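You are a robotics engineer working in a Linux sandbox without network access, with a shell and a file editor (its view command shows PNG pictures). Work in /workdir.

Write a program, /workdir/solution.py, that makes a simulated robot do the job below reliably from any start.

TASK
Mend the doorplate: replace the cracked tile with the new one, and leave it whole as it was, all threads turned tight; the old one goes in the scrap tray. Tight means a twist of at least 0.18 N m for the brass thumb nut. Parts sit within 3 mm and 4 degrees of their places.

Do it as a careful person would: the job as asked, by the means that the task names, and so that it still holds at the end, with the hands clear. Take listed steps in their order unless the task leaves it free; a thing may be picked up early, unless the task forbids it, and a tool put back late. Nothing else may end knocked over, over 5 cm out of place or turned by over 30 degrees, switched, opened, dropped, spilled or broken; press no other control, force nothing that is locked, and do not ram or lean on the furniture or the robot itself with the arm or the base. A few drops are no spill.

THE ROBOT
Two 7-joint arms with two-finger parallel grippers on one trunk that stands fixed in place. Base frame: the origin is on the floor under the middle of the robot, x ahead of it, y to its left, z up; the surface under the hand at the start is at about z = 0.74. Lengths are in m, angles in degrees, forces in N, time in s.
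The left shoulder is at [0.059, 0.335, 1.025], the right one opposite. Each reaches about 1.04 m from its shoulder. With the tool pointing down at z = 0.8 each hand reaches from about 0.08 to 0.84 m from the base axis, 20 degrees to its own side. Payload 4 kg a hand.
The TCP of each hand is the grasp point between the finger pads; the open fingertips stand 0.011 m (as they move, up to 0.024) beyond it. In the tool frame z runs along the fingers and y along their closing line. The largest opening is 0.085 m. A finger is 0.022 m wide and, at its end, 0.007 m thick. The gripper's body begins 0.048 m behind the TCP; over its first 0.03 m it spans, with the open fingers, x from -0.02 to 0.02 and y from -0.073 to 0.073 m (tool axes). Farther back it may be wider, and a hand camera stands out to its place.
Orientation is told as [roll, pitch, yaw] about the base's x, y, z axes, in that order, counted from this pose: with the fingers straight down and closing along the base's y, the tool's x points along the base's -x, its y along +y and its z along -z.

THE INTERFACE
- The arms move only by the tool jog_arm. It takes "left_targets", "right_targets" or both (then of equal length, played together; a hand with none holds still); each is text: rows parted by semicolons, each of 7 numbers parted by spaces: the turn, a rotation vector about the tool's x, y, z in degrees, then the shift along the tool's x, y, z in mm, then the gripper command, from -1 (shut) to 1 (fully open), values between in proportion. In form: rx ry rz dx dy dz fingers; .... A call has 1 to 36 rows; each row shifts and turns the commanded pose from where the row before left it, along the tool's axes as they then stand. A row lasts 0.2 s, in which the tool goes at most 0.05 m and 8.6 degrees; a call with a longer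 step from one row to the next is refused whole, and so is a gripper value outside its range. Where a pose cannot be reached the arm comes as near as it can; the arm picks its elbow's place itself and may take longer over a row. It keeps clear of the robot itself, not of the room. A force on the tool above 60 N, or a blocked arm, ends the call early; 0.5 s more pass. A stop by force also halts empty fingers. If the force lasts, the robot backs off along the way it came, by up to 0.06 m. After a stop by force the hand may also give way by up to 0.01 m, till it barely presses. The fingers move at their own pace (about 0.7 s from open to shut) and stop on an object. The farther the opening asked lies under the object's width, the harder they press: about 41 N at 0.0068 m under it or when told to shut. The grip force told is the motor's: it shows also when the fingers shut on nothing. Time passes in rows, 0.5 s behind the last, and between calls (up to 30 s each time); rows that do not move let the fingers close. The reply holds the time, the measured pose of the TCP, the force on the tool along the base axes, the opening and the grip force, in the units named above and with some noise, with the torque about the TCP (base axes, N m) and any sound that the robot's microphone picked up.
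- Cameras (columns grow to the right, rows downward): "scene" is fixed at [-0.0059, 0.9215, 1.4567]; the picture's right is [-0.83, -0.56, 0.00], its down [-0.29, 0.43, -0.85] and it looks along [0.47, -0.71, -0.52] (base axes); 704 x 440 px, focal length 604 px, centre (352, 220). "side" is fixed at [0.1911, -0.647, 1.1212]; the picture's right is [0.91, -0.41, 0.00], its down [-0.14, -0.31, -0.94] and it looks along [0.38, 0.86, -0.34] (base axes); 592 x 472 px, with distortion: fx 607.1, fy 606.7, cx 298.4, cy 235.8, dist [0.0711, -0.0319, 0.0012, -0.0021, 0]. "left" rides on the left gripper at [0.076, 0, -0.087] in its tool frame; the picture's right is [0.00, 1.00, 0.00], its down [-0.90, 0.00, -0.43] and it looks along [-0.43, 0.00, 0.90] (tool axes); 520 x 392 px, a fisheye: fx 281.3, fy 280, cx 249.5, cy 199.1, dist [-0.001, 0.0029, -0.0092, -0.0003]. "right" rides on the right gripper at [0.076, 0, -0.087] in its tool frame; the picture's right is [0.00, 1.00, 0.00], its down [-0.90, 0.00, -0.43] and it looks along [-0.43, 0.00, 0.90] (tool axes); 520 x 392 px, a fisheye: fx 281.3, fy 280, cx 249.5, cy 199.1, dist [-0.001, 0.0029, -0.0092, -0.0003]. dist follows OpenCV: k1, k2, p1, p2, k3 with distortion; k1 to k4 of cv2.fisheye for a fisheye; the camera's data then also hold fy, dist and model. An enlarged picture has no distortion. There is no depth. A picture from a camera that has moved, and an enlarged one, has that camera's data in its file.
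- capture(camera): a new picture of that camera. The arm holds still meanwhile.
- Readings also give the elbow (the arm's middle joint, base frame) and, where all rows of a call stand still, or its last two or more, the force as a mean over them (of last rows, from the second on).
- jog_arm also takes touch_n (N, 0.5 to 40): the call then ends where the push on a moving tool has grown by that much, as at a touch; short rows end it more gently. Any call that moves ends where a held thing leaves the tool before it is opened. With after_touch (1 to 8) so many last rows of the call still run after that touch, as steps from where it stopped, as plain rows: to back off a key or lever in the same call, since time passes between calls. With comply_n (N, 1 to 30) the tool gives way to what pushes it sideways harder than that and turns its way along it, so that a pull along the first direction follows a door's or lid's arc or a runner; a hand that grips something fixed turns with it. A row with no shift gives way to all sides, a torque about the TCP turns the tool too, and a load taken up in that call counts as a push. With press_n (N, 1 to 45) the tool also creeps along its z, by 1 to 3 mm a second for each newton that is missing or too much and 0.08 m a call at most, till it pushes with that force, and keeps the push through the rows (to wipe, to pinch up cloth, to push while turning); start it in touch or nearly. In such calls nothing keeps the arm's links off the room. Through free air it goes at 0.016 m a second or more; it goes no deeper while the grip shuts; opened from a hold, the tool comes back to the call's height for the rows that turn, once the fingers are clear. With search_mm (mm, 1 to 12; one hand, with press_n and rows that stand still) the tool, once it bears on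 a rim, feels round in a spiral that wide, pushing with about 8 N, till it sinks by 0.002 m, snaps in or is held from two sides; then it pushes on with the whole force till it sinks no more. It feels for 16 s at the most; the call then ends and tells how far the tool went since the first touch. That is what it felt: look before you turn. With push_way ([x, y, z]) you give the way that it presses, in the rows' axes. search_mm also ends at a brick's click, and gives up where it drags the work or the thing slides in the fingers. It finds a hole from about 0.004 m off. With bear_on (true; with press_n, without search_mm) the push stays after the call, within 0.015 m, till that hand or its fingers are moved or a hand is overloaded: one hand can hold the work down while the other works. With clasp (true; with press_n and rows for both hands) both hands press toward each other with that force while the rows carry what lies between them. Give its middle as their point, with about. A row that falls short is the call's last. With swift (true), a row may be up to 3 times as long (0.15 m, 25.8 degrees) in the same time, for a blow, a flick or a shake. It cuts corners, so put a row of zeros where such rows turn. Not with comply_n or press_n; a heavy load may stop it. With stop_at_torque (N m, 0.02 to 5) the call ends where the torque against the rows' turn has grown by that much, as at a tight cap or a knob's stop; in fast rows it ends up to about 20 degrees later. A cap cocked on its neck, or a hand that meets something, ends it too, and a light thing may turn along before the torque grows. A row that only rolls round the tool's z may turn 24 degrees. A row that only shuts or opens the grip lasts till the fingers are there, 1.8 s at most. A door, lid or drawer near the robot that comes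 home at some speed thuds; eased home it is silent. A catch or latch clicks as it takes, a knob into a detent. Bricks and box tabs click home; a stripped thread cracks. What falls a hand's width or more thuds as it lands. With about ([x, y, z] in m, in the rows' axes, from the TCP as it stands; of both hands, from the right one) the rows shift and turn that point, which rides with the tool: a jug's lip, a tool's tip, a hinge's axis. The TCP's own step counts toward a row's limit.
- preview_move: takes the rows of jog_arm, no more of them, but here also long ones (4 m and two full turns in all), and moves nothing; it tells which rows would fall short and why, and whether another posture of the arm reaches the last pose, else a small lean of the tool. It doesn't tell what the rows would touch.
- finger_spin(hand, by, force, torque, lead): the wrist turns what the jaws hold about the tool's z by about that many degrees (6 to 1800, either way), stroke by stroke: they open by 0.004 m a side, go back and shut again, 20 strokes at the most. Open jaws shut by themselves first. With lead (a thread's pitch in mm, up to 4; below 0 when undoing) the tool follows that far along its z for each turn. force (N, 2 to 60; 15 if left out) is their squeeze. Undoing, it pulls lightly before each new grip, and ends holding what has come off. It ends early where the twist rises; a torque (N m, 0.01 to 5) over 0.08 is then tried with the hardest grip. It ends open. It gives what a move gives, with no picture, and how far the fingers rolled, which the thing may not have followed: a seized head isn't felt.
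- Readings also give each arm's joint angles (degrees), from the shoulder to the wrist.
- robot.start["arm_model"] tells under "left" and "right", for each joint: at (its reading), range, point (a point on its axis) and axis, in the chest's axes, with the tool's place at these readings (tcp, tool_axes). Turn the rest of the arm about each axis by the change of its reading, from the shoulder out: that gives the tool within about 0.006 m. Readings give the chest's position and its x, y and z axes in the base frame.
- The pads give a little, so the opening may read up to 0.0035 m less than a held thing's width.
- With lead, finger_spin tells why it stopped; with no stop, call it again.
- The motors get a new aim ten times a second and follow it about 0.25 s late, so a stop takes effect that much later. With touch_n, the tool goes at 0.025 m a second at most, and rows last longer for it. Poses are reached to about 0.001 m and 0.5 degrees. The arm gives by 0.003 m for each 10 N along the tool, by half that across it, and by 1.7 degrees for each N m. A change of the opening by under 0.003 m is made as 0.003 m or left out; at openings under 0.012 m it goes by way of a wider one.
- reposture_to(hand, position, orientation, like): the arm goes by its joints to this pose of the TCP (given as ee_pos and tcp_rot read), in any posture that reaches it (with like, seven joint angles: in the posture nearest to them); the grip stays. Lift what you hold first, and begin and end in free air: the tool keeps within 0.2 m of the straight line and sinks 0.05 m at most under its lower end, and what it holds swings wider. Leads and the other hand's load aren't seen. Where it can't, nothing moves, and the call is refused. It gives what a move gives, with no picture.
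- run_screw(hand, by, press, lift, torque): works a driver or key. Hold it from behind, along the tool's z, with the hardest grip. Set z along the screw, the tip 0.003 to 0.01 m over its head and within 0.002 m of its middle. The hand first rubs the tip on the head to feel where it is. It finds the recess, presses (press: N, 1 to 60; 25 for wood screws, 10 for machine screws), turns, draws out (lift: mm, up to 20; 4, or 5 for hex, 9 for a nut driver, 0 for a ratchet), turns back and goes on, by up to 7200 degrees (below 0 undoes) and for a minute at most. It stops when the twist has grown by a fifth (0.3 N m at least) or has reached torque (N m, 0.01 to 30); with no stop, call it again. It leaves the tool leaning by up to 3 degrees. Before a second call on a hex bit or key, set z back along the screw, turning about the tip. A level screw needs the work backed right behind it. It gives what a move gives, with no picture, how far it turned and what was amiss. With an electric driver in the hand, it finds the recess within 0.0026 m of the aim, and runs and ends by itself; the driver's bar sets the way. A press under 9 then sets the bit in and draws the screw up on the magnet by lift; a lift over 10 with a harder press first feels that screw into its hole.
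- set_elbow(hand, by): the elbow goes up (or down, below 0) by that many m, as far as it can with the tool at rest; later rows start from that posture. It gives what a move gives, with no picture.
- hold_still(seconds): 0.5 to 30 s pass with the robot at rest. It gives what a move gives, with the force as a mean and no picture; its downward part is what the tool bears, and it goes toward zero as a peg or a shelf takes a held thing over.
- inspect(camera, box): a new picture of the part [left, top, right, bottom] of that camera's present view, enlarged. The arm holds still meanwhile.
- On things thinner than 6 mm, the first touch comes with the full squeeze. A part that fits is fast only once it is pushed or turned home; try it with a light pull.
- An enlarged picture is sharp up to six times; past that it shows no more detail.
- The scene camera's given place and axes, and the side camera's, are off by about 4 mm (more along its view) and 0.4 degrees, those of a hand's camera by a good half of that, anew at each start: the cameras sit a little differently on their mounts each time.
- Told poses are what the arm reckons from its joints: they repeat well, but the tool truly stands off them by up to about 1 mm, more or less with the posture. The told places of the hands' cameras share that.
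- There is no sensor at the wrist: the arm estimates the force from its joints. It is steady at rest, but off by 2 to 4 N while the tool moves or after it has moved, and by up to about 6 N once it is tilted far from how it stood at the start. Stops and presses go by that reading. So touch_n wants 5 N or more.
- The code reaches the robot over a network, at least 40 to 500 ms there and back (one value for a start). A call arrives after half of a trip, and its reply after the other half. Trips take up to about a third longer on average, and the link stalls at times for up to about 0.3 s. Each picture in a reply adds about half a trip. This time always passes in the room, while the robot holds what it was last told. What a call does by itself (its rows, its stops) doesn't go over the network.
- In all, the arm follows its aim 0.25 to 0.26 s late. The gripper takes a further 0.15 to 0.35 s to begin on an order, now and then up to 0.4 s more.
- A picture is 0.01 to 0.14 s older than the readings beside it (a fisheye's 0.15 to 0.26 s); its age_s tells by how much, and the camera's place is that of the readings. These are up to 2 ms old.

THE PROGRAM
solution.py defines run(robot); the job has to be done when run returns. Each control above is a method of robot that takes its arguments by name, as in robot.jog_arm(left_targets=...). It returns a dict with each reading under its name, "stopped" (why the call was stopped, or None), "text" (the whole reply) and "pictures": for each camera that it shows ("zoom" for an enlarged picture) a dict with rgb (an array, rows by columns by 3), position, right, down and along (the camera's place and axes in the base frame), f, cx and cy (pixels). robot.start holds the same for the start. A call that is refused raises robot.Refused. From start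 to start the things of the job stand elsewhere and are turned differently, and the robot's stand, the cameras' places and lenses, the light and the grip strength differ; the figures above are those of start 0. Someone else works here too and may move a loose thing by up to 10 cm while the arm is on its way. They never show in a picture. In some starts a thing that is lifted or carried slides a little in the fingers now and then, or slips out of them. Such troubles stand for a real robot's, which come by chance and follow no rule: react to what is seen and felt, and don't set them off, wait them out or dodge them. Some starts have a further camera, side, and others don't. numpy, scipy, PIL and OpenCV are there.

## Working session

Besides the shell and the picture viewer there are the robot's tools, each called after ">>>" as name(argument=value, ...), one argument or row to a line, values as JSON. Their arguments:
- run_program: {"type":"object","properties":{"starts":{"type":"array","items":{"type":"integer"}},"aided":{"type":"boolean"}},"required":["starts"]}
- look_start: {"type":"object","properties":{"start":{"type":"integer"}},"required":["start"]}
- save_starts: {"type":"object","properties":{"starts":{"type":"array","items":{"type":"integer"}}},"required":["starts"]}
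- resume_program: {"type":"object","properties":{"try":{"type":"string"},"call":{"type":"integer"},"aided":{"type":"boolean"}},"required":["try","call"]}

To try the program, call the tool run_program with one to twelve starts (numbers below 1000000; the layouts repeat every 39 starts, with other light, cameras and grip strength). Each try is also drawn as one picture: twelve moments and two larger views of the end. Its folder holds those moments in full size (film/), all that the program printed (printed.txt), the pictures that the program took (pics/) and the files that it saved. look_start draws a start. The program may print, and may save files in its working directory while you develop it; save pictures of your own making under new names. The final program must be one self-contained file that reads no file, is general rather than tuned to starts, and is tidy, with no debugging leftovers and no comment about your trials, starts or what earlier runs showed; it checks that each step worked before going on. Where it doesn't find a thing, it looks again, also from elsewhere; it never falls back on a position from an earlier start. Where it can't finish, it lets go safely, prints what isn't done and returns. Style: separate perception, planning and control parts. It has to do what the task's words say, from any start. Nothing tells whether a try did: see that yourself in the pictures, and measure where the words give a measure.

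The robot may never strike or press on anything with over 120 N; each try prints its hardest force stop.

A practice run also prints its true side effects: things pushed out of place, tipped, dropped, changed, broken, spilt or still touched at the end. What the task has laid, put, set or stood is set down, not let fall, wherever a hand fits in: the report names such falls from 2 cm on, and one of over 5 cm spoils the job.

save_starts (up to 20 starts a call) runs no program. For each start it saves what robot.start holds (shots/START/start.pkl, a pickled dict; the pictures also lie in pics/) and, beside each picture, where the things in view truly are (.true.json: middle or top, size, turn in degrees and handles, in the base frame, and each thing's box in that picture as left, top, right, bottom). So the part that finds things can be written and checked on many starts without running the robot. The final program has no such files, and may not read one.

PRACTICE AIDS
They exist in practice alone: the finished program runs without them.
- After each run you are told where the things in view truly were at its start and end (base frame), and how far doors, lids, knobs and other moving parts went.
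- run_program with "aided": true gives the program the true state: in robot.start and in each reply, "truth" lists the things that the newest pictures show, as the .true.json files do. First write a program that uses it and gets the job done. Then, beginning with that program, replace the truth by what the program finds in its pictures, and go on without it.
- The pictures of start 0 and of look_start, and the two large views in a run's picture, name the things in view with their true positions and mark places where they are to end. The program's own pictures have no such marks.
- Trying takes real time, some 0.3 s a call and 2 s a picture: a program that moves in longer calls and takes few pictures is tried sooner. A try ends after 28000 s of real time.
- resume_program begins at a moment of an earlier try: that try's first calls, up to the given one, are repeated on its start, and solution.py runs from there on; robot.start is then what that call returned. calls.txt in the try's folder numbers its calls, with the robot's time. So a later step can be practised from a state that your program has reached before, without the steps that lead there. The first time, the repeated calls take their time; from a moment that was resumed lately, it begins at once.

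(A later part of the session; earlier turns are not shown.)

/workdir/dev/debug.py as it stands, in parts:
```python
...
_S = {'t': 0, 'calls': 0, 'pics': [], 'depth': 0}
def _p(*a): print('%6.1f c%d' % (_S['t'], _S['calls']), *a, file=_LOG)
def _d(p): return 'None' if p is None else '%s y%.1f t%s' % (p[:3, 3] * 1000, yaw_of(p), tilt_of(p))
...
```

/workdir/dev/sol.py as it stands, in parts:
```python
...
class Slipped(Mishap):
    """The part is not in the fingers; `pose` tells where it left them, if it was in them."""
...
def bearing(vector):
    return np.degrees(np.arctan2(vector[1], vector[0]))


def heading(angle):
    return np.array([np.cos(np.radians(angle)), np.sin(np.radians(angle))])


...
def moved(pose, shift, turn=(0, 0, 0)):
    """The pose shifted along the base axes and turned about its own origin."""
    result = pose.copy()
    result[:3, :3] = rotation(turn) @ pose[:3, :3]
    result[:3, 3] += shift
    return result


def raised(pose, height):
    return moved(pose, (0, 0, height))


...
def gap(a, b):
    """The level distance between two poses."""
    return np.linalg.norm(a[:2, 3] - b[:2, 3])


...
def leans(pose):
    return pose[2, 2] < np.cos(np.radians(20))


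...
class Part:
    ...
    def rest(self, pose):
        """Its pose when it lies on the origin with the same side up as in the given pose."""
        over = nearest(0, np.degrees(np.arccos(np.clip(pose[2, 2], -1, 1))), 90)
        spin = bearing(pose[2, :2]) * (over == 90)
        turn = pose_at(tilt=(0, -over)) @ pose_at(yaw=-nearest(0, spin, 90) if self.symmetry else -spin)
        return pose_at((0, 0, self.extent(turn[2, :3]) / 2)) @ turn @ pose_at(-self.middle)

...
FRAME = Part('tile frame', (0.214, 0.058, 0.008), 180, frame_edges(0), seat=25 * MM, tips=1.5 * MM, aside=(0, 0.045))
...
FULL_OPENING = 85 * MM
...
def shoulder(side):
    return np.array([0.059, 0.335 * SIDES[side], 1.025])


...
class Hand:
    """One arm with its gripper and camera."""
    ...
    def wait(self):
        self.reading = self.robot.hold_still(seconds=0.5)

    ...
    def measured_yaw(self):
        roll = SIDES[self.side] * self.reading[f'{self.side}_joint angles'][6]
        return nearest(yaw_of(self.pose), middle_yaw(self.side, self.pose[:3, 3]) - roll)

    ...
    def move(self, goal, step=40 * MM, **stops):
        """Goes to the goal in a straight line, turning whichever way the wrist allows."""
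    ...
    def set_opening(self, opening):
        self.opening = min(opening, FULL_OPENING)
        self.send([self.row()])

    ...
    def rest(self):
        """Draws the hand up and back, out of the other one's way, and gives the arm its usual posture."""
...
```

```bash
cd /workdir && cat > dev/stress.py <<'EOF'


# ---------------- development only: forced drops, to practise the recovery ----------------
_send = Hand.send
_D = {'n': 0}
def _dropping(h, rows, **stops):
    if 'rng' not in _D: _D['rng'] = np.random.default_rng(int(abs(h.robot.start['pictures']['scene']['position'][0]) * 1e5) + SEED)
    rng, bench = _D['rng'], _S['job'].bench
    carried = h.part and not stops and len(rows) >= 3 and not leans(h.pose) and gap(h.aim, h.pose) > 0.03
    if not carried or _D['n'] >= MOST or rng.random() > CHANCE or _D.get('busy'):
        return _send(h, rows, **stops)
    _D['n'] += 1; _D['busy'] = True
    part, k, shut = h.part, int(rng.integers(0, len(rows))), h.opening
    tilt = rng.random() < TILTED and part is not FRAME
    side = f'{h.side}_targets'
    wide = ' %.3f' % min(2 * (h.width + 0.012) / FULL_OPENING - 1, 1)
    if tilt:
        h.reading = h.robot.jog_arm(**{side: ';'.join(rows[:k + 1])}); h.aim, h.yaw = h.pose, h.measured_yaw()
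        pose = h.part_pose; back = raised(h.aim, 0.015)
        way = heading(bearing(back[:3, 3] - shoulder(h.side)) + 90)
        h.move(raised(back, 0.02)); h.move(moved(raised(back, 0.02), 0, (*(-way * rng.uniform(50, 80)), 0)))
        h.part = None; h.set_opening(h.width + 0.012); h.wait(); h.rest(); h.move(raised(back, 0.02))
    else:
        rows = rows[:k] + [r.rsplit(' ', 1)[0] + wide for r in rows[k:k + 3]]
        h.reading = h.robot.jog_arm(**{side: ';'.join(rows)}); h.wait()
        h.aim, h.yaw, pose, h.part = h.pose, h.measured_yaw(), h.part_pose, None
    h.set_opening(shut)
    _D['busy'] = False
    _p('FORCED DROP', part.name, 'tilted' if tilt else '', _d(pose))
    raise Slipped(f'the {part.name} was dropped for practice', pose)
Hand.send = _dropping
EOF
cat > build.sh <<'EOF'
#!/bin/bash
# build.sh [final | stress SEED MOST CHANCE TILTED]: joins the parts; without "final" the development logging is added
cd /workdir; cat src/[0-9]*.py > dev/sol.py
if [ "$1" = final ]; then cp dev/sol.py solution.py; else cat dev/sol.py dev/debug.py > solution.py; fi
if [ "$1" = stress ]; then cat dev/stress.py >> solution.py; echo "SEED, MOST, CHANCE, TILTED = $2, $3, $4, $5" >> solution.py; fi
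python3 -c "import ast;ast.parse(open('solution.py').read())"
EOF
./build.sh stress 0 6 0.4 0.3; tail -3 solution.py; cat > dev/brief.sh <<'EOF'
#!/bin/bash
# brief.sh RUN [from [to]]: the log without the fits
grep -v "      fit\|      match\|^ *File\|^    [a-z~^ ]\|  turn \|MEASURE F" /workdir/runs/$1/log.txt | awk -v a=${2:-0} -v b=${3:-99999} '{c=substr($2,2)+0} c>=a && c<=b' | sed 's/(right hand): the held.*//; s/(left hand): the held.*//; s/ t\[-0\.  0\.\]//; s/up\[ 0\.  0\. 10\.\]//; s/  */ /g' | cut -c1-170
EOF
chmod +x dev/brief.sh
```

```text
    raise Slipped(f'the {part.name} was dropped for practice', pose)
Hand.send = _dropping
SEED, MOST, CHANCE, TILTED = 0, 6, 0.4, 0.3
```

>>> run_program(
  starts=[2,5,6,7,9,12,14,20,22,33],
  aided=true,
)

```text
start 2: the program crashed; ended at 3 s after 4 calls; force stops 0; side effects: none; picture: runs/021_start2/film.png
truly, at the start (base frame, m): doorplate back middle [0.441, -0.076, 0.762], turned -70.0 degrees; new tile middle [0.5, -0.349, 0.754], turned -153.0 degrees; number five tile middle [0.424, -0.03, 0.758], turned -70.0 degrees; number three tile middle [0.458, -0.122, 0.758], turned -70.0 degrees; tile frame middle [0.441, -0.076, 0.769], turned -70.0 degrees; brass thumb nut middle [0.41, 0.01, 0.78], turned -70.0 degrees; brass thumb nut middle [0.472, -0.161, 0.78], turned -70.0 degrees; cracked tile middle [0.441, -0.076, 0.758], turned -70.0 degrees; scrap tray top [0.534, 0.208, 0.744], turned -80.0 degrees; scrap tray middle [0.534, 0.208, 0.752], turned -80.0 degrees; doorplate leaflet middle [0.761, -0.003, 0.873], turned -98.0 degrees; tile board middle [0.573, -0.397, 0.748], turned -90.0 degrees
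truly, at the end (base frame, m): doorplate back middle [0.441, -0.076, 0.762], turned -70.0 degrees; new tile middle [0.5, -0.349, 0.754], turned -153.0 degrees; number five tile middle [0.424, -0.03, 0.758], turned -70.0 degrees; number three tile middle [0.458, -0.122, 0.758], turned -70.0 degrees; tile frame middle [0.441, -0.076, 0.769], turned -70.0 degrees; brass thumb nut middle [0.41, 0.01, 0.78], turned -70.0 degrees; brass thumb nut middle [0.472, -0.161, 0.78], turned -70.0 degrees; cracked tile middle [0.441, -0.076, 0.758], turned -70.0 degrees; scrap tray top [0.534, 0.208, 0.744], turned -80.0 degrees; scrap tray middle [0.534, 0.208, 0.752], turned -80.0 degrees; doorplate leaflet middle [0.761, -0.003, 0.873], turned -98.0 degrees; tile board middle [0.573, -0.397, 0.748], turned -90.0 degrees
Traceback (most recent call last):
  File "solution.py", line 1858, in run
    t = _time.time(); _run(_Robot(robot)); _p('end'); print('sim %.0f s, real %.0f s' % (_S['t'], _time.time() - t))
                      ~~~~^^^^^^^^^^^^^^^
  File "solution.py", line 1779, in run
    steps[0][1]()
    ~~~~~~~~~~~^^
  File "solution.py", line 1850, in f
    try: step()
         ~~~~^^
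  File "solution.py", line 1533, in survey
    bench.plate = PLATE.levelled(bench.search(PLATE), bench.z)
                                 ~~~~~~~~~~~~^^^^^^^
  File "solution.py", line 1288, in search
    pose = likeliest(pose for name in sweeps() for pose in self.scan(name, part, *WORK_AREA, heights, hidden, play))
  File "solution.py", line 651, in likeliest
    for pose in poses:
                ^^^^^
  File "solution.py", line 1288, in <genexpr>
    pose = likeliest(pose for name in sweeps() for pose in self.scan(name, part, *WORK_AREA, heights, hidden, play))
                                                           ~~~~~~~~~^^^^^^^^^^^^^^^^^^^^^^^^^^^^^^^^^^^^^^^^^^^^^^^
  File "solution.py", line 1271, in scan
    pose = self.inspect(name, part, guess, hidden, play) if score > 0.28 else None
           ~~~~~~~~~~~~^^^^^^^^^^^^^^^^^^^^^^^^^^^^^^^^^
  File "solution.py", line 1261, in inspect
    for other, at in self.others(part).items():
                     ~~~~~~~~~~~^^^^^^
  File "solution.py", line 1208, in others
    things = {PLATE: self.plate, **{other: self.plate @ seat for other, seat in self.fitted.items()}, **self.loose}
                                           ~~~~~~~~~~~^~~~~~
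ValueError: matmul: Input operand 0 does not have enough dimensions (has 0, gufunc core with signature (n?,k),(k,m?)->(n?,m?) requires 1)

start 5: the program crashed; ended at 3 s after 4 calls; force stops 0; side effects: none; picture: runs/021_start5/film.png
truly, at the start (base frame, m): doorplate back middle [0.548, -0.117, 0.762], turned -114.0 degrees; new tile middle [0.538, -0.378, 0.752], turned -77.0 degrees; number five tile middle [0.567, -0.072, 0.758], turned -114.0 degrees; number three tile middle [0.528, -0.162, 0.758], turned -114.0 degrees; tile frame middle [0.548, -0.117, 0.769], turned -114.0 degrees; brass thumb nut middle [0.584, -0.034, 0.78], turned -114.0 degrees; brass thumb nut middle [0.511, -0.2, 0.78], turned -114.0 degrees; cracked tile middle [0.548, -0.117, 0.758], turned -114.0 degrees; scrap tray top [0.595, 0.159, 0.744], turned -86.0 degrees; tile board middle [0.631, -0.463, 0.748], turned -99.0 degrees; scrap tray middle [0.595, 0.159, 0.752], turned -86.0 degrees; doorplate leaflet middle [0.776, -0.076, 0.873], turned -88.0 degrees
truly, at the end (base frame, m): doorplate back middle [0.548, -0.117, 0.762], turned -114.0 degrees; new tile middle [0.538, -0.378, 0.752], turned -77.0 degrees; number five tile middle [0.567, -0.072, 0.758], turned -114.0 degrees; number three tile middle [0.528, -0.162, 0.758], turned -114.0 degrees; tile frame middle [0.548, -0.117, 0.769], turned -114.0 degrees; brass thumb nut middle [0.584, -0.034, 0.78], turned -114.0 degrees; brass thumb nut middle [0.511, -0.2, 0.78], turned -114.0 degrees; cracked tile middle [0.548, -0.117, 0.758], turned -114.0 degrees; scrap tray top [0.595, 0.159, 0.744], turned -86.0 degrees; tile board middle [0.631, -0.463, 0.748], turned -99.0 degrees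; scrap tray middle [0.595, 0.159, 0.752], turned -86.0 degrees; doorplate leaflet middle [0.776, -0.076, 0.873], turned -88.0 degrees
Traceback (most recent call last):
  File "solution.py", line 1858, in run
    t = _time.time(); _run(_Robot(robot)); _p('end'); print('sim %.0f s, real %.0f s' % (_S['t'], _time.time() - t))
                      ~~~~^^^^^^^^^^^^^^^
  File "solution.py", line 1779, in run
    steps[0][1]()
    ~~~~~~~~~~~^^
  File "solution.py", line 1850, in f
    try: step()
         ~~~~^^
  File "solution.py", line 1533, in survey
    bench.plate = PLATE.levelled(bench.search(PLATE), bench.z)
                                 ~~~~~~~~~~~~^^^^^^^
  File "solution.py", line 1288, in search
    pose = likeliest(pose for name in sweeps() for pose in self.scan(name, part, *WORK_AREA, heights, hidden, play))
  File "solution.py", line 651, in likeliest
    for pose in poses:
                ^^^^^
  File "solution.py", line 1288, in <genexpr>
    pose = likeliest(pose for name in sweeps() for pose in self.scan(name, part, *WORK_AREA, heights, hidden, play))
                                                           ~~~~~~~~~^^^^^^^^^^^^^^^^^^^^^^^^^^^^^^^^^^^^^^^^^^^^^^^
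  File "solution.py", line 1271, in scan
    pose = self.inspect(name, part, guess, hidden, play) if score > 0.28 else None
           ~~~~~~~~~~~~^^^^^^^^^^^^^^^^^^^^^^^^^^^^^^^^^
  File "solution.py", line 1261, in inspect
    for other, at in self.others(part).items():
                     ~~~~~~~~~~~^^^^^^
  File "solution.py", line 1208, in others
    things = {PLATE: self.plate, **{other: self.plate @ seat for other, seat in self.fitted.items()}, **self.loose}
                                           ~~~~~~~~~~~^~~~~~
ValueError: matmul: Input operand 0 does not have enough dimensions (has 0, gufunc core with signature (n?,k),(k,m?)->(n?,m?) requires 1)

start 6: the program crashed; ended at 4 s after 4 calls; force stops 0; side effects: none; picture: runs/021_start6/film.png
truly, at the start (base frame, m): doorplate back middle [0.451, -0.029, 0.762], turned -120.0 degrees; new tile middle [0.551, -0.299, 0.754], turned 174.0 degrees; number five tile middle [0.475, 0.013, 0.758], turned -120.0 degrees; number three tile middle [0.426, -0.072, 0.758], turned -120.0 degrees; tile frame middle [0.451, -0.029, 0.769], turned -120.0 degrees; brass thumb nut middle [0.496, 0.05, 0.78], turned -120.0 degrees; brass thumb nut middle [0.405, -0.108, 0.78], turned -120.0 degrees; cracked tile middle [0.451, -0.029, 0.758], turned -120.0 degrees; scrap tray top [0.564, 0.251, 0.744], turned -97.0 degrees; scrap tray middle [0.564, 0.251, 0.752], turned -97.0 degrees; doorplate leaflet middle [0.759, 0.051, 0.873], turned -96.0 degrees; tile board middle [0.548, -0.352, 0.748], turned -87.0 degrees
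truly, at the end (base frame, m): doorplate back middle [0.451, -0.029, 0.762], turned -120.0 degrees; new tile middle [0.551, -0.299, 0.754], turned 174.0 degrees; number five tile middle [0.475, 0.013, 0.758], turned -120.0 degrees; number three tile middle [0.426, -0.072, 0.758], turned -120.0 degrees; tile frame middle [0.451, -0.029, 0.769], turned -120.0 degrees; brass thumb nut middle [0.496, 0.05, 0.78], turned -120.0 degrees; brass thumb nut middle [0.405, -0.108, 0.78], turned -120.0 degrees; cracked tile middle [0.451, -0.029, 0.758], turned -120.0 degrees; scrap tray top [0.564, 0.251, 0.744], turned -97.0 degrees; scrap tray middle [0.564, 0.251, 0.752], turned -97.0 degrees; doorplate leaflet middle [0.759, 0.051, 0.873], turned -96.0 degrees; tile board middle [0.548, -0.352, 0.748], turned -87.0 degrees
Traceback (most recent call last):
  File "solution.py", line 1858, in run
    t = _time.time(); _run(_Robot(robot)); _p('end'); print('sim %.0f s, real %.0f s' % (_S['t'], _time.time() - t))
                      ~~~~^^^^^^^^^^^^^^^
  File "solution.py", line 1779, in run
    steps[0][1]()
    ~~~~~~~~~~~^^
  File "solution.py", line 1850, in f
    try: step()
         ~~~~^^
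  File "solution.py", line 1533, in survey
    bench.plate = PLATE.levelled(bench.search(PLATE), bench.z)
                                 ~~~~~~~~~~~~^^^^^^^
  File "solution.py", line 1288, in search
    pose = likeliest(pose for name in sweeps() for pose in self.scan(name, part, *WORK_AREA, heights, hidden, play))
  File "solution.py", line 651, in likeliest
    for pose in poses:
                ^^^^^
  File "solution.py", line 1288, in <genexpr>
    pose = likeliest(pose for name in sweeps() for pose in self.scan(name, part, *WORK_AREA, heights, hidden, play))
                                                           ~~~~~~~~~^^^^^^^^^^^^^^^^^^^^^^^^^^^^^^^^^^^^^^^^^^^^^^^
  File "solution.py", line 1271, in scan
    pose = self.inspect(name, part, guess, hidden, play) if score > 0.28 else None
           ~~~~~~~~~~~~^^^^^^^^^^^^^^^^^^^^^^^^^^^^^^^^^
  File "solution.py", line 1261, in inspect
    for other, at in self.others(part).items():
                     ~~~~~~~~~~~^^^^^^
  File "solution.py", line 1208, in others
    things = {PLATE: self.plate, **{other: self.plate @ seat for other, seat in self.fitted.items()}, **self.loose}
                                           ~~~~~~~~~~~^~~~~~
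ValueError: matmul: Input operand 0 does not have enough dimensions (has 0, gufunc core with signature (n?,k),(k,m?)->(n?,m?) requires 1)

start 7: the program crashed; ended at 3 s after 4 calls; force stops 0; side effects: none; picture: runs/021_start7/film.png
truly, at the start (base frame, m): doorplate back middle [0.573, -0.067, 0.762], turned -99.0 degrees; new tile middle [0.651, -0.385, 0.754], turned -115.0 degrees; number five tile middle [0.581, -0.019, 0.758], turned -99.0 degrees; number three tile middle [0.566, -0.115, 0.758], turned -99.0 degrees; tile frame middle [0.573, -0.067, 0.769], turned -99.0 degrees; brass thumb nut middle [0.588, 0.023, 0.78], turned -99.0 degrees; brass thumb nut middle [0.559, -0.157, 0.78], turned -99.0 degrees; cracked tile middle [0.573, -0.067, 0.758], turned -99.0 degrees; scrap tray top [0.584, 0.219, 0.744], turned -96.0 degrees; scrap tray middle [0.584, 0.219, 0.752], turned -96.0 degrees; tile board middle [0.622, -0.437, 0.748], turned -102.0 degrees
truly, at the end (base frame, m): doorplate back middle [0.573, -0.067, 0.762], turned -99.0 degrees; new tile middle [0.651, -0.385, 0.754], turned -115.0 degrees; number five tile middle [0.581, -0.019, 0.758], turned -99.0 degrees; number three tile middle [0.566, -0.115, 0.758], turned -99.0 degrees; tile frame middle [0.573, -0.067, 0.769], turned -99.0 degrees; brass thumb nut middle [0.588, 0.023, 0.78], turned -99.0 degrees; brass thumb nut middle [0.559, -0.157, 0.78], turned -99.0 degrees; cracked tile middle [0.573, -0.067, 0.758], turned -99.0 degrees; scrap tray top [0.584, 0.219, 0.744], turned -96.0 degrees; scrap tray middle [0.584, 0.219, 0.752], turned -96.0 degrees; tile board middle [0.622, -0.437, 0.748], turned -102.0 degrees
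Traceback (most recent call last):
  File "solution.py", line 1858, in run
    t = _time.time(); _run(_Robot(robot)); _p('end'); print('sim %.0f s, real %.0f s' % (_S['t'], _time.time() - t))
                      ~~~~^^^^^^^^^^^^^^^
  File "solution.py", line 1779, in run
    steps[0][1]()
    ~~~~~~~~~~~^^
  File "solution.py", line 1850, in f
    try: step()
         ~~~~^^
  File "solution.py", line 1533, in survey
    bench.plate = PLATE.levelled(bench.search(PLATE), bench.z)
                                 ~~~~~~~~~~~~^^^^^^^
  File "solution.py", line 1288, in search
    pose = likeliest(pose for name in sweeps() for pose in self.scan(name, part, *WORK_AREA, heights, hidden, play))
  File "solution.py", line 651, in likeliest
    for pose in poses:
                ^^^^^
  File "solution.py", line 1288, in <genexpr>
    pose = likeliest(pose for name in sweeps() for pose in self.scan(name, part, *WORK_AREA, heights, hidden, play))
                                                           ~~~~~~~~~^^^^^^^^^^^^^^^^^^^^^^^^^^^^^^^^^^^^^^^^^^^^^^^
  File "solution.py", line 1271, in scan
    pose = self.inspect(name, part, guess, hidden, play) if score > 0.28 else None
           ~~~~~~~~~~~~^^^^^^^^^^^^^^^^^^^^^^^^^^^^^^^^^
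  File "solution.py", line 1261, in inspect
    for other, at in self.others(part).items():
                     ~~~~~~~~~~~^^^^^^
  File "solution.py", line 1208, in others
    things = {PLATE: self.plate, **{other: self.plate @ seat for other, seat in self.fitted.items()}, **self.loose}
                                           ~~~~~~~~~~~^~~~~~
ValueError: matmul: Input operand 0 does not have enough dimensions (has 0, gufunc core with signature (n?,k),(k,m?)->(n?,m?) requires 1)

start 9: the program crashed; ended at 4 s after 4 calls; force stops 0; side effects: none; picture: runs/021_start9/film.png
truly, at the start (base frame, m): doorplate back middle [0.384, -0.018, 0.762], turned -87.0 degrees; new tile middle [0.569, -0.301, 0.754], turned -50.0 degrees; number five tile middle [0.381, 0.031, 0.758], turned -87.0 degrees; number three tile middle [0.386, -0.066, 0.758], turned -87.0 degrees; tile frame middle [0.384, -0.018, 0.769], turned -87.0 degrees; brass thumb nut middle [0.379, 0.073, 0.78], turned -87.0 degrees; brass thumb nut middle [0.389, -0.108, 0.78], turned -87.0 degrees; cracked tile middle [0.384, -0.018, 0.758], turned -87.0 degrees; scrap tray top [0.536, 0.265, 0.744], turned -113.0 degrees; tile board middle [0.573, -0.347, 0.748], turned -90.0 degrees; scrap tray middle [0.536, 0.265, 0.752], turned -113.0 degrees; doorplate leaflet middle [0.795, 0.043, 0.873], turned -83.0 degrees
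truly, at the end (base frame, m): doorplate back middle [0.384, -0.018, 0.762], turned -87.0 degrees; new tile middle [0.569, -0.301, 0.754], turned -50.0 degrees; number five tile middle [0.381, 0.031, 0.758], turned -87.0 degrees; number three tile middle [0.386, -0.066, 0.758], turned -87.0 degrees; tile frame middle [0.384, -0.018, 0.769], turned -87.0 degrees; brass thumb nut middle [0.379, 0.073, 0.78], turned -87.0 degrees; brass thumb nut middle [0.389, -0.108, 0.78], turned -87.0 degrees; cracked tile middle [0.384, -0.018, 0.758], turned -87.0 degrees; scrap tray top [0.536, 0.265, 0.744], turned -113.0 degrees; tile board middle [0.573, -0.347, 0.748], turned -90.0 degrees; scrap tray middle [0.536, 0.265, 0.752], turned -113.0 degrees; doorplate leaflet middle [0.795, 0.043, 0.873], turned -83.0 degrees
Traceback (most recent call last):
  File "solution.py", line 1858, in run
    t = _time.time(); _run(_Robot(robot)); _p('end'); print('sim %.0f s, real %.0f s' % (_S['t'], _time.time() - t))
                      ~~~~^^^^^^^^^^^^^^^
  File "solution.py", line 1779, in run
    steps[0][1]()
    ~~~~~~~~~~~^^
  File "solution.py", line 1850, in f
    try: step()
         ~~~~^^
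  File "solution.py", line 1533, in survey
    bench.plate = PLATE.levelled(bench.search(PLATE), bench.z)
                                 ~~~~~~~~~~~~^^^^^^^
  File "solution.py", line 1288, in search
    pose = likeliest(pose for name in sweeps() for pose in self.scan(name, part, *WORK_AREA, heights, hidden, play))
  File "solution.py", line 651, in likeliest
    for pose in poses:
                ^^^^^
  File "solution.py", line 1288, in <genexpr>
    pose = likeliest(pose for name in sweeps() for pose in self.scan(name, part, *WORK_AREA, heights, hidden, play))
                                                           ~~~~~~~~~^^^^^^^^^^^^^^^^^^^^^^^^^^^^^^^^^^^^^^^^^^^^^^^
  File "solution.py", line 1271, in scan
    pose = self.inspect(name, part, guess, hidden, play) if score > 0.28 else None
           ~~~~~~~~~~~~^^^^^^^^^^^^^^^^^^^^^^^^^^^^^^^^^
  File "solution.py", line 1261, in inspect
    for other, at in self.others(part).items():
                     ~~~~~~~~~~~^^^^^^
  File "solution.py", line 1208, in others
    things = {PLATE: self.plate, **{other: self.plate @ seat for other, seat in self.fitted.items()}, **self.loose}
                                           ~~~~~~~~~~~^~~~~~
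ValueError: matmul: Input operand 0 does not have enough dimensions (has 0, gufunc core with signature (n?,k),(k,m?)->(n?,m?) requires 1)

start 12: the program crashed; ended at 4 s after 4 calls; force stops 0; side effects: none; picture: runs/021_start12/film.png
truly, at the start (base frame, m): doorplate back middle [0.542, 0.043, 0.762], turned -76.0 degrees; new tile middle [0.597, -0.252, 0.754], turned -140.0 degrees; number five tile middle [0.53, 0.09, 0.758], turned -76.0 degrees; number three tile middle [0.554, -0.005, 0.758], turned -76.0 degrees; tile frame middle [0.542, 0.043, 0.769], turned -76.0 degrees; brass thumb nut middle [0.52, 0.131, 0.78], turned -76.0 degrees; brass thumb nut middle [0.565, -0.045, 0.78], turned -76.0 degrees; cracked tile middle [0.542, 0.043, 0.758], turned -76.0 degrees; scrap tray top [0.606, 0.32, 0.744], turned -74.0 degrees; tile board middle [0.623, -0.297, 0.748], turned -90.0 degrees; scrap tray middle [0.606, 0.32, 0.752], turned -74.0 degrees; doorplate leaflet middle [0.804, 0.081, 0.873], turned -88.0 degrees
truly, at the end (base frame, m): doorplate back middle [0.542, 0.043, 0.762], turned -76.0 degrees; new tile middle [0.597, -0.252, 0.754], turned -140.0 degrees; number five tile middle [0.53, 0.09, 0.758], turned -76.0 degrees; number three tile middle [0.554, -0.005, 0.758], turned -76.0 degrees; tile frame middle [0.542, 0.043, 0.769], turned -76.0 degrees; brass thumb nut middle [0.52, 0.131, 0.78], turned -76.0 degrees; brass thumb nut middle [0.565, -0.045, 0.78], turned -76.0 degrees; cracked tile middle [0.542, 0.043, 0.758], turned -76.0 degrees; scrap tray top [0.606, 0.32, 0.744], turned -74.0 degrees; tile board middle [0.623, -0.297, 0.748], turned -90.0 degrees; scrap tray middle [0.606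, 0.32, 0.752], turned -74.0 degrees; doorplate leaflet middle [0.804, 0.081, 0.873], turned -88.0 degrees
Traceback (most recent call last):
  File "solution.py", line 1858, in run
    t = _time.time(); _run(_Robot(robot)); _p('end'); print('sim %.0f s, real %.0f s' % (_S['t'], _time.time() - t))
                      ~~~~^^^^^^^^^^^^^^^
  File "solution.py", line 1779, in run
    steps[0][1]()
    ~~~~~~~~~~~^^
  File "solution.py", line 1850, in f
    try: step()
         ~~~~^^
  File "solution.py", line 1533, in survey
    bench.plate = PLATE.levelled(bench.search(PLATE), bench.z)
                                 ~~~~~~~~~~~~^^^^^^^
  File "solution.py", line 1288, in search
    pose = likeliest(pose for name in sweeps() for pose in self.scan(name, part, *WORK_AREA, heights, hidden, play))
  File "solution.py", line 651, in likeliest
    for pose in poses:
                ^^^^^
  File "solution.py", line 1288, in <genexpr>
    pose = likeliest(pose for name in sweeps() for pose in self.scan(name, part, *WORK_AREA, heights, hidden, play))
                                                           ~~~~~~~~~^^^^^^^^^^^^^^^^^^^^^^^^^^^^^^^^^^^^^^^^^^^^^^^
  File "solution.py", line 1271, in scan
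    pose = self.inspect(name, part, guess, hidden, play) if score > 0.28 else None
           ~~~~~~~~~~~~^^^^^^^^^^^^^^^^^^^^^^^^^^^^^^^^^
  File "solution.py", line 1261, in inspect
    for other, at in self.others(part).items():
                     ~~~~~~~~~~~^^^^^^
  File "solution.py", line 1208, in others
    things = {PLATE: self.plate, **{other: self.plate @ seat for other, seat in self.fitted.items()}, **self.loose}
                                           ~~~~~~~~~~~^~~~~~
ValueError: matmul: Input operand 0 does not have enough dimensions (has 0, gufunc core with signature (n?,k),(k,m?)->(n?,m?) requires 1)

start 14: the program crashed; ended at 4 s after 4 calls; force stops 0; side effects: none; picture: runs/021_start14/film.png
truly, at the start (base frame, m): doorplate back middle [0.532, -0.073, 0.762], turned -106.0 degrees; new tile middle [0.58, -0.315, 0.754], turned -54.0 degrees; number five tile middle [0.545, -0.026, 0.758], turned -106.0 degrees; number three tile middle [0.519, -0.12, 0.758], turned -106.0 degrees; tile frame middle [0.532, -0.073, 0.769], turned -106.0 degrees; brass thumb nut middle [0.557, 0.015, 0.78], turned -106.0 degrees; brass thumb nut middle [0.508, -0.16, 0.78], turned -106.0 degrees; cracked tile middle [0.532, -0.073, 0.758], turned -106.0 degrees; scrap tray top [0.602, 0.193, 0.744], turned -89.0 degrees; scrap tray middle [0.602, 0.193, 0.752], turned -89.0 degrees; tile board middle [0.623, -0.397, 0.748], turned -90.0 degrees; doorplate leaflet middle [0.814, -0.017, 0.873], turned -83.0 degrees
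truly, at the end (base frame, m): doorplate back middle [0.532, -0.073, 0.762], turned -106.0 degrees; new tile middle [0.58, -0.315, 0.754], turned -54.0 degrees; number five tile middle [0.545, -0.026, 0.758], turned -106.0 degrees; number three tile middle [0.519, -0.12, 0.758], turned -106.0 degrees; tile frame middle [0.532, -0.073, 0.769], turned -106.0 degrees; brass thumb nut middle [0.557, 0.015, 0.78], turned -106.0 degrees; brass thumb nut middle [0.508, -0.16, 0.78], turned -106.0 degrees; cracked tile middle [0.532, -0.073, 0.758], turned -106.0 degrees; scrap tray top [0.602, 0.193, 0.744], turned -89.0 degrees; scrap tray middle [0.602, 0.193, 0.752], turned -89.0 degrees; tile board middle [0.623, -0.397, 0.748], turned -90.0 degrees; doorplate leaflet middle [0.814, -0.017, 0.873], turned -83.0 degrees
Traceback (most recent call last):
  File "solution.py", line 1858, in run
    t = _time.time(); _run(_Robot(robot)); _p('end'); print('sim %.0f s, real %.0f s' % (_S['t'], _time.time() - t))
                      ~~~~^^^^^^^^^^^^^^^
  File "solution.py", line 1779, in run
    steps[0][1]()
    ~~~~~~~~~~~^^
  File "solution.py", line 1850, in f
    try: step()
         ~~~~^^
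  File "solution.py", line 1533, in survey
    bench.plate = PLATE.levelled(bench.search(PLATE), bench.z)
                                 ~~~~~~~~~~~~^^^^^^^
  File "solution.py", line 1288, in search
    pose = likeliest(pose for name in sweeps() for pose in self.scan(name, part, *WORK_AREA, heights, hidden, play))
  File "solution.py", line 651, in likeliest
    for pose in poses:
                ^^^^^
  File "solution.py", line 1288, in <genexpr>
    pose = likeliest(pose for name in sweeps() for pose in self.scan(name, part, *WORK_AREA, heights, hidden, play))
                                                           ~~~~~~~~~^^^^^^^^^^^^^^^^^^^^^^^^^^^^^^^^^^^^^^^^^^^^^^^
  File "solution.py", line 1271, in scan
    pose = self.inspect(name, part, guess, hidden, play) if score > 0.28 else None
           ~~~~~~~~~~~~^^^^^^^^^^^^^^^^^^^^^^^^^^^^^^^^^
  File "solution.py", line 1261, in inspect
    for other, at in self.others(part).items():
                     ~~~~~~~~~~~^^^^^^
  File "solution.py", line 1208, in others
    things = {PLATE: self.plate, **{other: self.plate @ seat for other, seat in self.fitted.items()}, **self.loose}
                                           ~~~~~~~~~~~^~~~~~
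ValueError: matmul: Input operand 0 does not have enough dimensions (has 0, gufunc core with signature (n?,k),(k,m?)->(n?,m?) requires 1)

start 20: the program crashed; ended at 3 s after 4 calls; force stops 0; side effects: none; picture: runs/021_start20/film.png
truly, at the start (base frame, m): doorplate back middle [0.595, -0.119, 0.762], turned -108.0 degrees; new tile middle [0.585, -0.395, 0.754], turned 89.0 degrees; number five tile middle [0.61, -0.072, 0.758], turned -108.0 degrees; number three tile middle [0.58, -0.165, 0.758], turned -108.0 degrees; tile frame middle [0.595, -0.119, 0.769], turned -108.0 degrees; brass thumb nut middle [0.623, -0.032, 0.78], turned -108.0 degrees; brass thumb nut middle [0.567, -0.205, 0.78], turned -108.0 degrees; cracked tile middle [0.595, -0.119, 0.758], turned -108.0 degrees; scrap tray top [0.669, 0.142, 0.744], turned -94.0 degrees; scrap tray middle [0.669, 0.142, 0.752], turned -94.0 degrees; tile board middle [0.657, -0.451, 0.748], turned -89.0 degrees; doorplate leaflet middle [0.88, -0.035, 0.873], turned -84.0 degrees
truly, at the end (base frame, m): doorplate back middle [0.595, -0.119, 0.762], turned -108.0 degrees; new tile middle [0.585, -0.395, 0.754], turned 89.0 degrees; number five tile middle [0.61, -0.072, 0.758], turned -108.0 degrees; number three tile middle [0.58, -0.165, 0.758], turned -108.0 degrees; tile frame middle [0.595, -0.119, 0.769], turned -108.0 degrees; brass thumb nut middle [0.623, -0.032, 0.78], turned -108.0 degrees; brass thumb nut middle [0.567, -0.205, 0.78], turned -108.0 degrees; cracked tile middle [0.595, -0.119, 0.758], turned -108.0 degrees; scrap tray top [0.669, 0.142, 0.744], turned -94.0 degrees; scrap tray middle [0.669, 0.142, 0.752], turned -94.0 degrees;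 tile board middle [0.657, -0.451, 0.748], turned -89.0 degrees; doorplate leaflet middle [0.88, -0.035, 0.873], turned -84.0 degrees
Traceback (most recent call last):
  File "solution.py", line 1858, in run
    t = _time.time(); _run(_Robot(robot)); _p('end'); print('sim %.0f s, real %.0f s' % (_S['t'], _time.time() - t))
                      ~~~~^^^^^^^^^^^^^^^
  File "solution.py", line 1779, in run
    steps[0][1]()
    ~~~~~~~~~~~^^
  File "solution.py", line 1850, in f
    try: step()
         ~~~~^^
  File "solution.py", line 1533, in survey
    bench.plate = PLATE.levelled(bench.search(PLATE), bench.z)
                                 ~~~~~~~~~~~~^^^^^^^
  File "solution.py", line 1288, in search
    pose = likeliest(pose for name in sweeps() for pose in self.scan(name, part, *WORK_AREA, heights, hidden, play))
  File "solution.py", line 651, in likeliest
    for pose in poses:
                ^^^^^
  File "solution.py", line 1288, in <genexpr>
    pose = likeliest(pose for name in sweeps() for pose in self.scan(name, part, *WORK_AREA, heights, hidden, play))
                                                           ~~~~~~~~~^^^^^^^^^^^^^^^^^^^^^^^^^^^^^^^^^^^^^^^^^^^^^^^
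  File "solution.py", line 1271, in scan
    pose = self.inspect(name, part, guess, hidden, play) if score > 0.28 else None
           ~~~~~~~~~~~~^^^^^^^^^^^^^^^^^^^^^^^^^^^^^^^^^
  File "solution.py", line 1261, in inspect
    for other, at in self.others(part).items():
                     ~~~~~~~~~~~^^^^^^
  File "solution.py", line 1208, in others
    things = {PLATE: self.plate, **{other: self.plate @ seat for other, seat in self.fitted.items()}, **self.loose}
                                           ~~~~~~~~~~~^~~~~~
ValueError: matmul: Input operand 0 does not have enough dimensions (has 0, gufunc core with signature (n?,k),(k,m?)->(n?,m?) requires 1)

start 22: the program crashed; ended at 5 s after 4 calls; force stops 0; side effects: none; picture: runs/021_start22/film.png
truly, at the start (base frame, m): doorplate back middle [0.547, -0.023, 0.762], turned -89.0 degrees; new tile middle [0.475, -0.301, 0.752], turned 89.0 degrees; number five tile middle [0.547, 0.026, 0.758], turned -89.0 degrees; number three tile middle [0.548, -0.072, 0.758], turned -89.0 degrees; tile frame middle [0.547, -0.023, 0.769], turned -89.0 degrees; brass thumb nut middle [0.546, 0.068, 0.78], turned -89.0 degrees; brass thumb nut middle [0.549, -0.114, 0.78], turned -89.0 degrees; cracked tile middle [0.547, -0.023, 0.758], turned -89.0 degrees; scrap tray top [0.546, 0.263, 0.744], turned -106.0 degrees; scrap tray middle [0.546, 0.263, 0.752], turned -106.0 degrees; tile board middle [0.584, -0.371, 0.748], turned -90.0 degrees; doorplate leaflet middle [0.771, 0.036, 0.873], turned -99.0 degrees
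truly, at the end (base frame, m): doorplate back middle [0.547, -0.023, 0.762], turned -89.0 degrees; new tile middle [0.475, -0.301, 0.752], turned 89.0 degrees; number five tile middle [0.547, 0.026, 0.758], turned -89.0 degrees; number three tile middle [0.548, -0.072, 0.758], turned -89.0 degrees; tile frame middle [0.547, -0.023, 0.769], turned -89.0 degrees; brass thumb nut middle [0.546, 0.068, 0.78], turned -89.0 degrees; brass thumb nut middle [0.549, -0.114, 0.78], turned -89.0 degrees; cracked tile middle [0.547, -0.023, 0.758], turned -89.0 degrees; scrap tray top [0.546, 0.263, 0.744], turned -106.0 degrees; scrap tray middle [0.546, 0.263, 0.752], turned -106.0 degrees; tile board middle [0.584, -0.371, 0.748], turned -90.0 degrees; doorplate leaflet middle [0.771, 0.036, 0.873], turned -99.0 degrees
Traceback (most recent call last):
  File "solution.py", line 1858, in run
    t = _time.time(); _run(_Robot(robot)); _p('end'); print('sim %.0f s, real %.0f s' % (_S['t'], _time.time() - t))
                      ~~~~^^^^^^^^^^^^^^^
  File "solution.py", line 1779, in run
    steps[0][1]()
    ~~~~~~~~~~~^^
  File "solution.py", line 1850, in f
    try: step()
         ~~~~^^
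  File "solution.py", line 1533, in survey
    bench.plate = PLATE.levelled(bench.search(PLATE), bench.z)
                                 ~~~~~~~~~~~~^^^^^^^
  File "solution.py", line 1288, in search
    pose = likeliest(pose for name in sweeps() for pose in self.scan(name, part, *WORK_AREA, heights, hidden, play))
  File "solution.py", line 651, in likeliest
    for pose in poses:
                ^^^^^
  File "solution.py", line 1288, in <genexpr>
    pose = likeliest(pose for name in sweeps() for pose in self.scan(name, part, *WORK_AREA, heights, hidden, play))
                                                           ~~~~~~~~~^^^^^^^^^^^^^^^^^^^^^^^^^^^^^^^^^^^^^^^^^^^^^^^
  File "solution.py", line 1271, in scan
    pose = self.inspect(name, part, guess, hidden, play) if score > 0.28 else None
           ~~~~~~~~~~~~^^^^^^^^^^^^^^^^^^^^^^^^^^^^^^^^^
  File "solution.py", line 1261, in inspect
    for other, at in self.others(part).items():
                     ~~~~~~~~~~~^^^^^^
  File "solution.py", line 1208, in others
    things = {PLATE: self.plate, **{other: self.plate @ seat for other, seat in self.fitted.items()}, **self.loose}
                                           ~~~~~~~~~~~^~~~~~
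ValueError: matmul: Input operand 0 does not have enough dimensions (has 0, gufunc core with signature (n?,k),(k,m?)->(n?,m?) requires 1)

start 33: the program crashed; ended at 3 s after 4 calls; force stops 0; side effects: none; picture: runs/021_start33/film.png
truly, at the start (base frame, m): doorplate back middle [0.53, -0.014, 0.762], turned -95.0 degrees; new tile middle [0.564, -0.255, 0.754], turned 40.0 degrees; number five tile middle [0.534, 0.035, 0.758], turned -95.0 degrees; number three tile middle [0.525, -0.062, 0.758], turned -95.0 degrees; tile frame middle [0.53, -0.014, 0.769], turned -95.0 degrees; brass thumb nut middle [0.538, 0.077, 0.78], turned -95.0 degrees; brass thumb nut middle [0.522, -0.104, 0.78], turned -95.0 degrees; cracked tile middle [0.53, -0.014, 0.758], turned -95.0 degrees; scrap tray top [0.583, 0.247, 0.744], turned -106.0 degrees; scrap tray middle [0.583, 0.247, 0.752], turned -106.0 degrees; tile board middle [0.561, -0.379, 0.748], turned -93.0 degrees; doorplate leaflet middle [0.799, -0.016, 0.873], turned -92.0 degrees
truly, at the end (base frame, m): doorplate back middle [0.53, -0.014, 0.762], turned -95.0 degrees; new tile middle [0.564, -0.255, 0.754], turned 40.0 degrees; number five tile middle [0.534, 0.035, 0.758], turned -95.0 degrees; number three tile middle [0.525, -0.062, 0.758], turned -95.0 degrees; tile frame middle [0.53, -0.014, 0.769], turned -95.0 degrees; brass thumb nut middle [0.538, 0.077, 0.78], turned -95.0 degrees; brass thumb nut middle [0.522, -0.104, 0.78], turned -95.0 degrees; cracked tile middle [0.53, -0.014, 0.758], turned -95.0 degrees; scrap tray top [0.583, 0.247, 0.744], turned -106.0 degrees; scrap tray middle [0.583, 0.247, 0.752], turned -106.0 degrees; tile board middle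 [0.561, -0.379, 0.748], turned -93.0 degrees; doorplate leaflet middle [0.799, -0.016, 0.873], turned -92.0 degrees
Traceback (most recent call last):
  File "solution.py", line 1858, in run
    t = _time.time(); _run(_Robot(robot)); _p('end'); print('sim %.0f s, real %.0f s' % (_S['t'], _time.time() - t))
                      ~~~~^^^^^^^^^^^^^^^
  File "solution.py", line 1779, in run
    steps[0][1]()
    ~~~~~~~~~~~^^
  File "solution.py", line 1850, in f
    try: step()
         ~~~~^^
  File "solution.py", line 1533, in survey
    bench.plate = PLATE.levelled(bench.search(PLATE), bench.z)
                                 ~~~~~~~~~~~~^^^^^^^
  File "solution.py", line 1288, in search
    pose = likeliest(pose for name in sweeps() for pose in self.scan(name, part, *WORK_AREA, heights, hidden, play))
  File "solution.py", line 651, in likeliest
    for pose in poses:
                ^^^^^
  File "solution.py", line 1288, in <genexpr>
    pose = likeliest(pose for name in sweeps() for pose in self.scan(name, part, *WORK_AREA, heights, hidden, play))
                                                           ~~~~~~~~~^^^^^^^^^^^^^^^^^^^^^^^^^^^^^^^^^^^^^^^^^^^^^^^
  File "solution.py", line 1271, in scan
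    pose = self.inspect(name, part, guess, hidden, play) if score > 0.28 else None
           ~~~~~~~~~~~~^^^^^^^^^^^^^^^^^^^^^^^^^^^^^^^^^
  File "solution.py", line 1261, in inspect
    for other, at in self.others(part).items():
                     ~~~~~~~~~~~^^^^^^
  File "solution.py", line 1208, in others
    things = {PLATE: self.plate, **{other: self.plate @ seat for other, seat in self.fitted.items()}, **self.loose}
                                           ~~~~~~~~~~~^~~~~~
ValueError: matmul: Input operand 0 does not have enough dimensions (has 0, gufunc core with signature (n?,k),(k,m?)->(n?,m?) requires 1)
```

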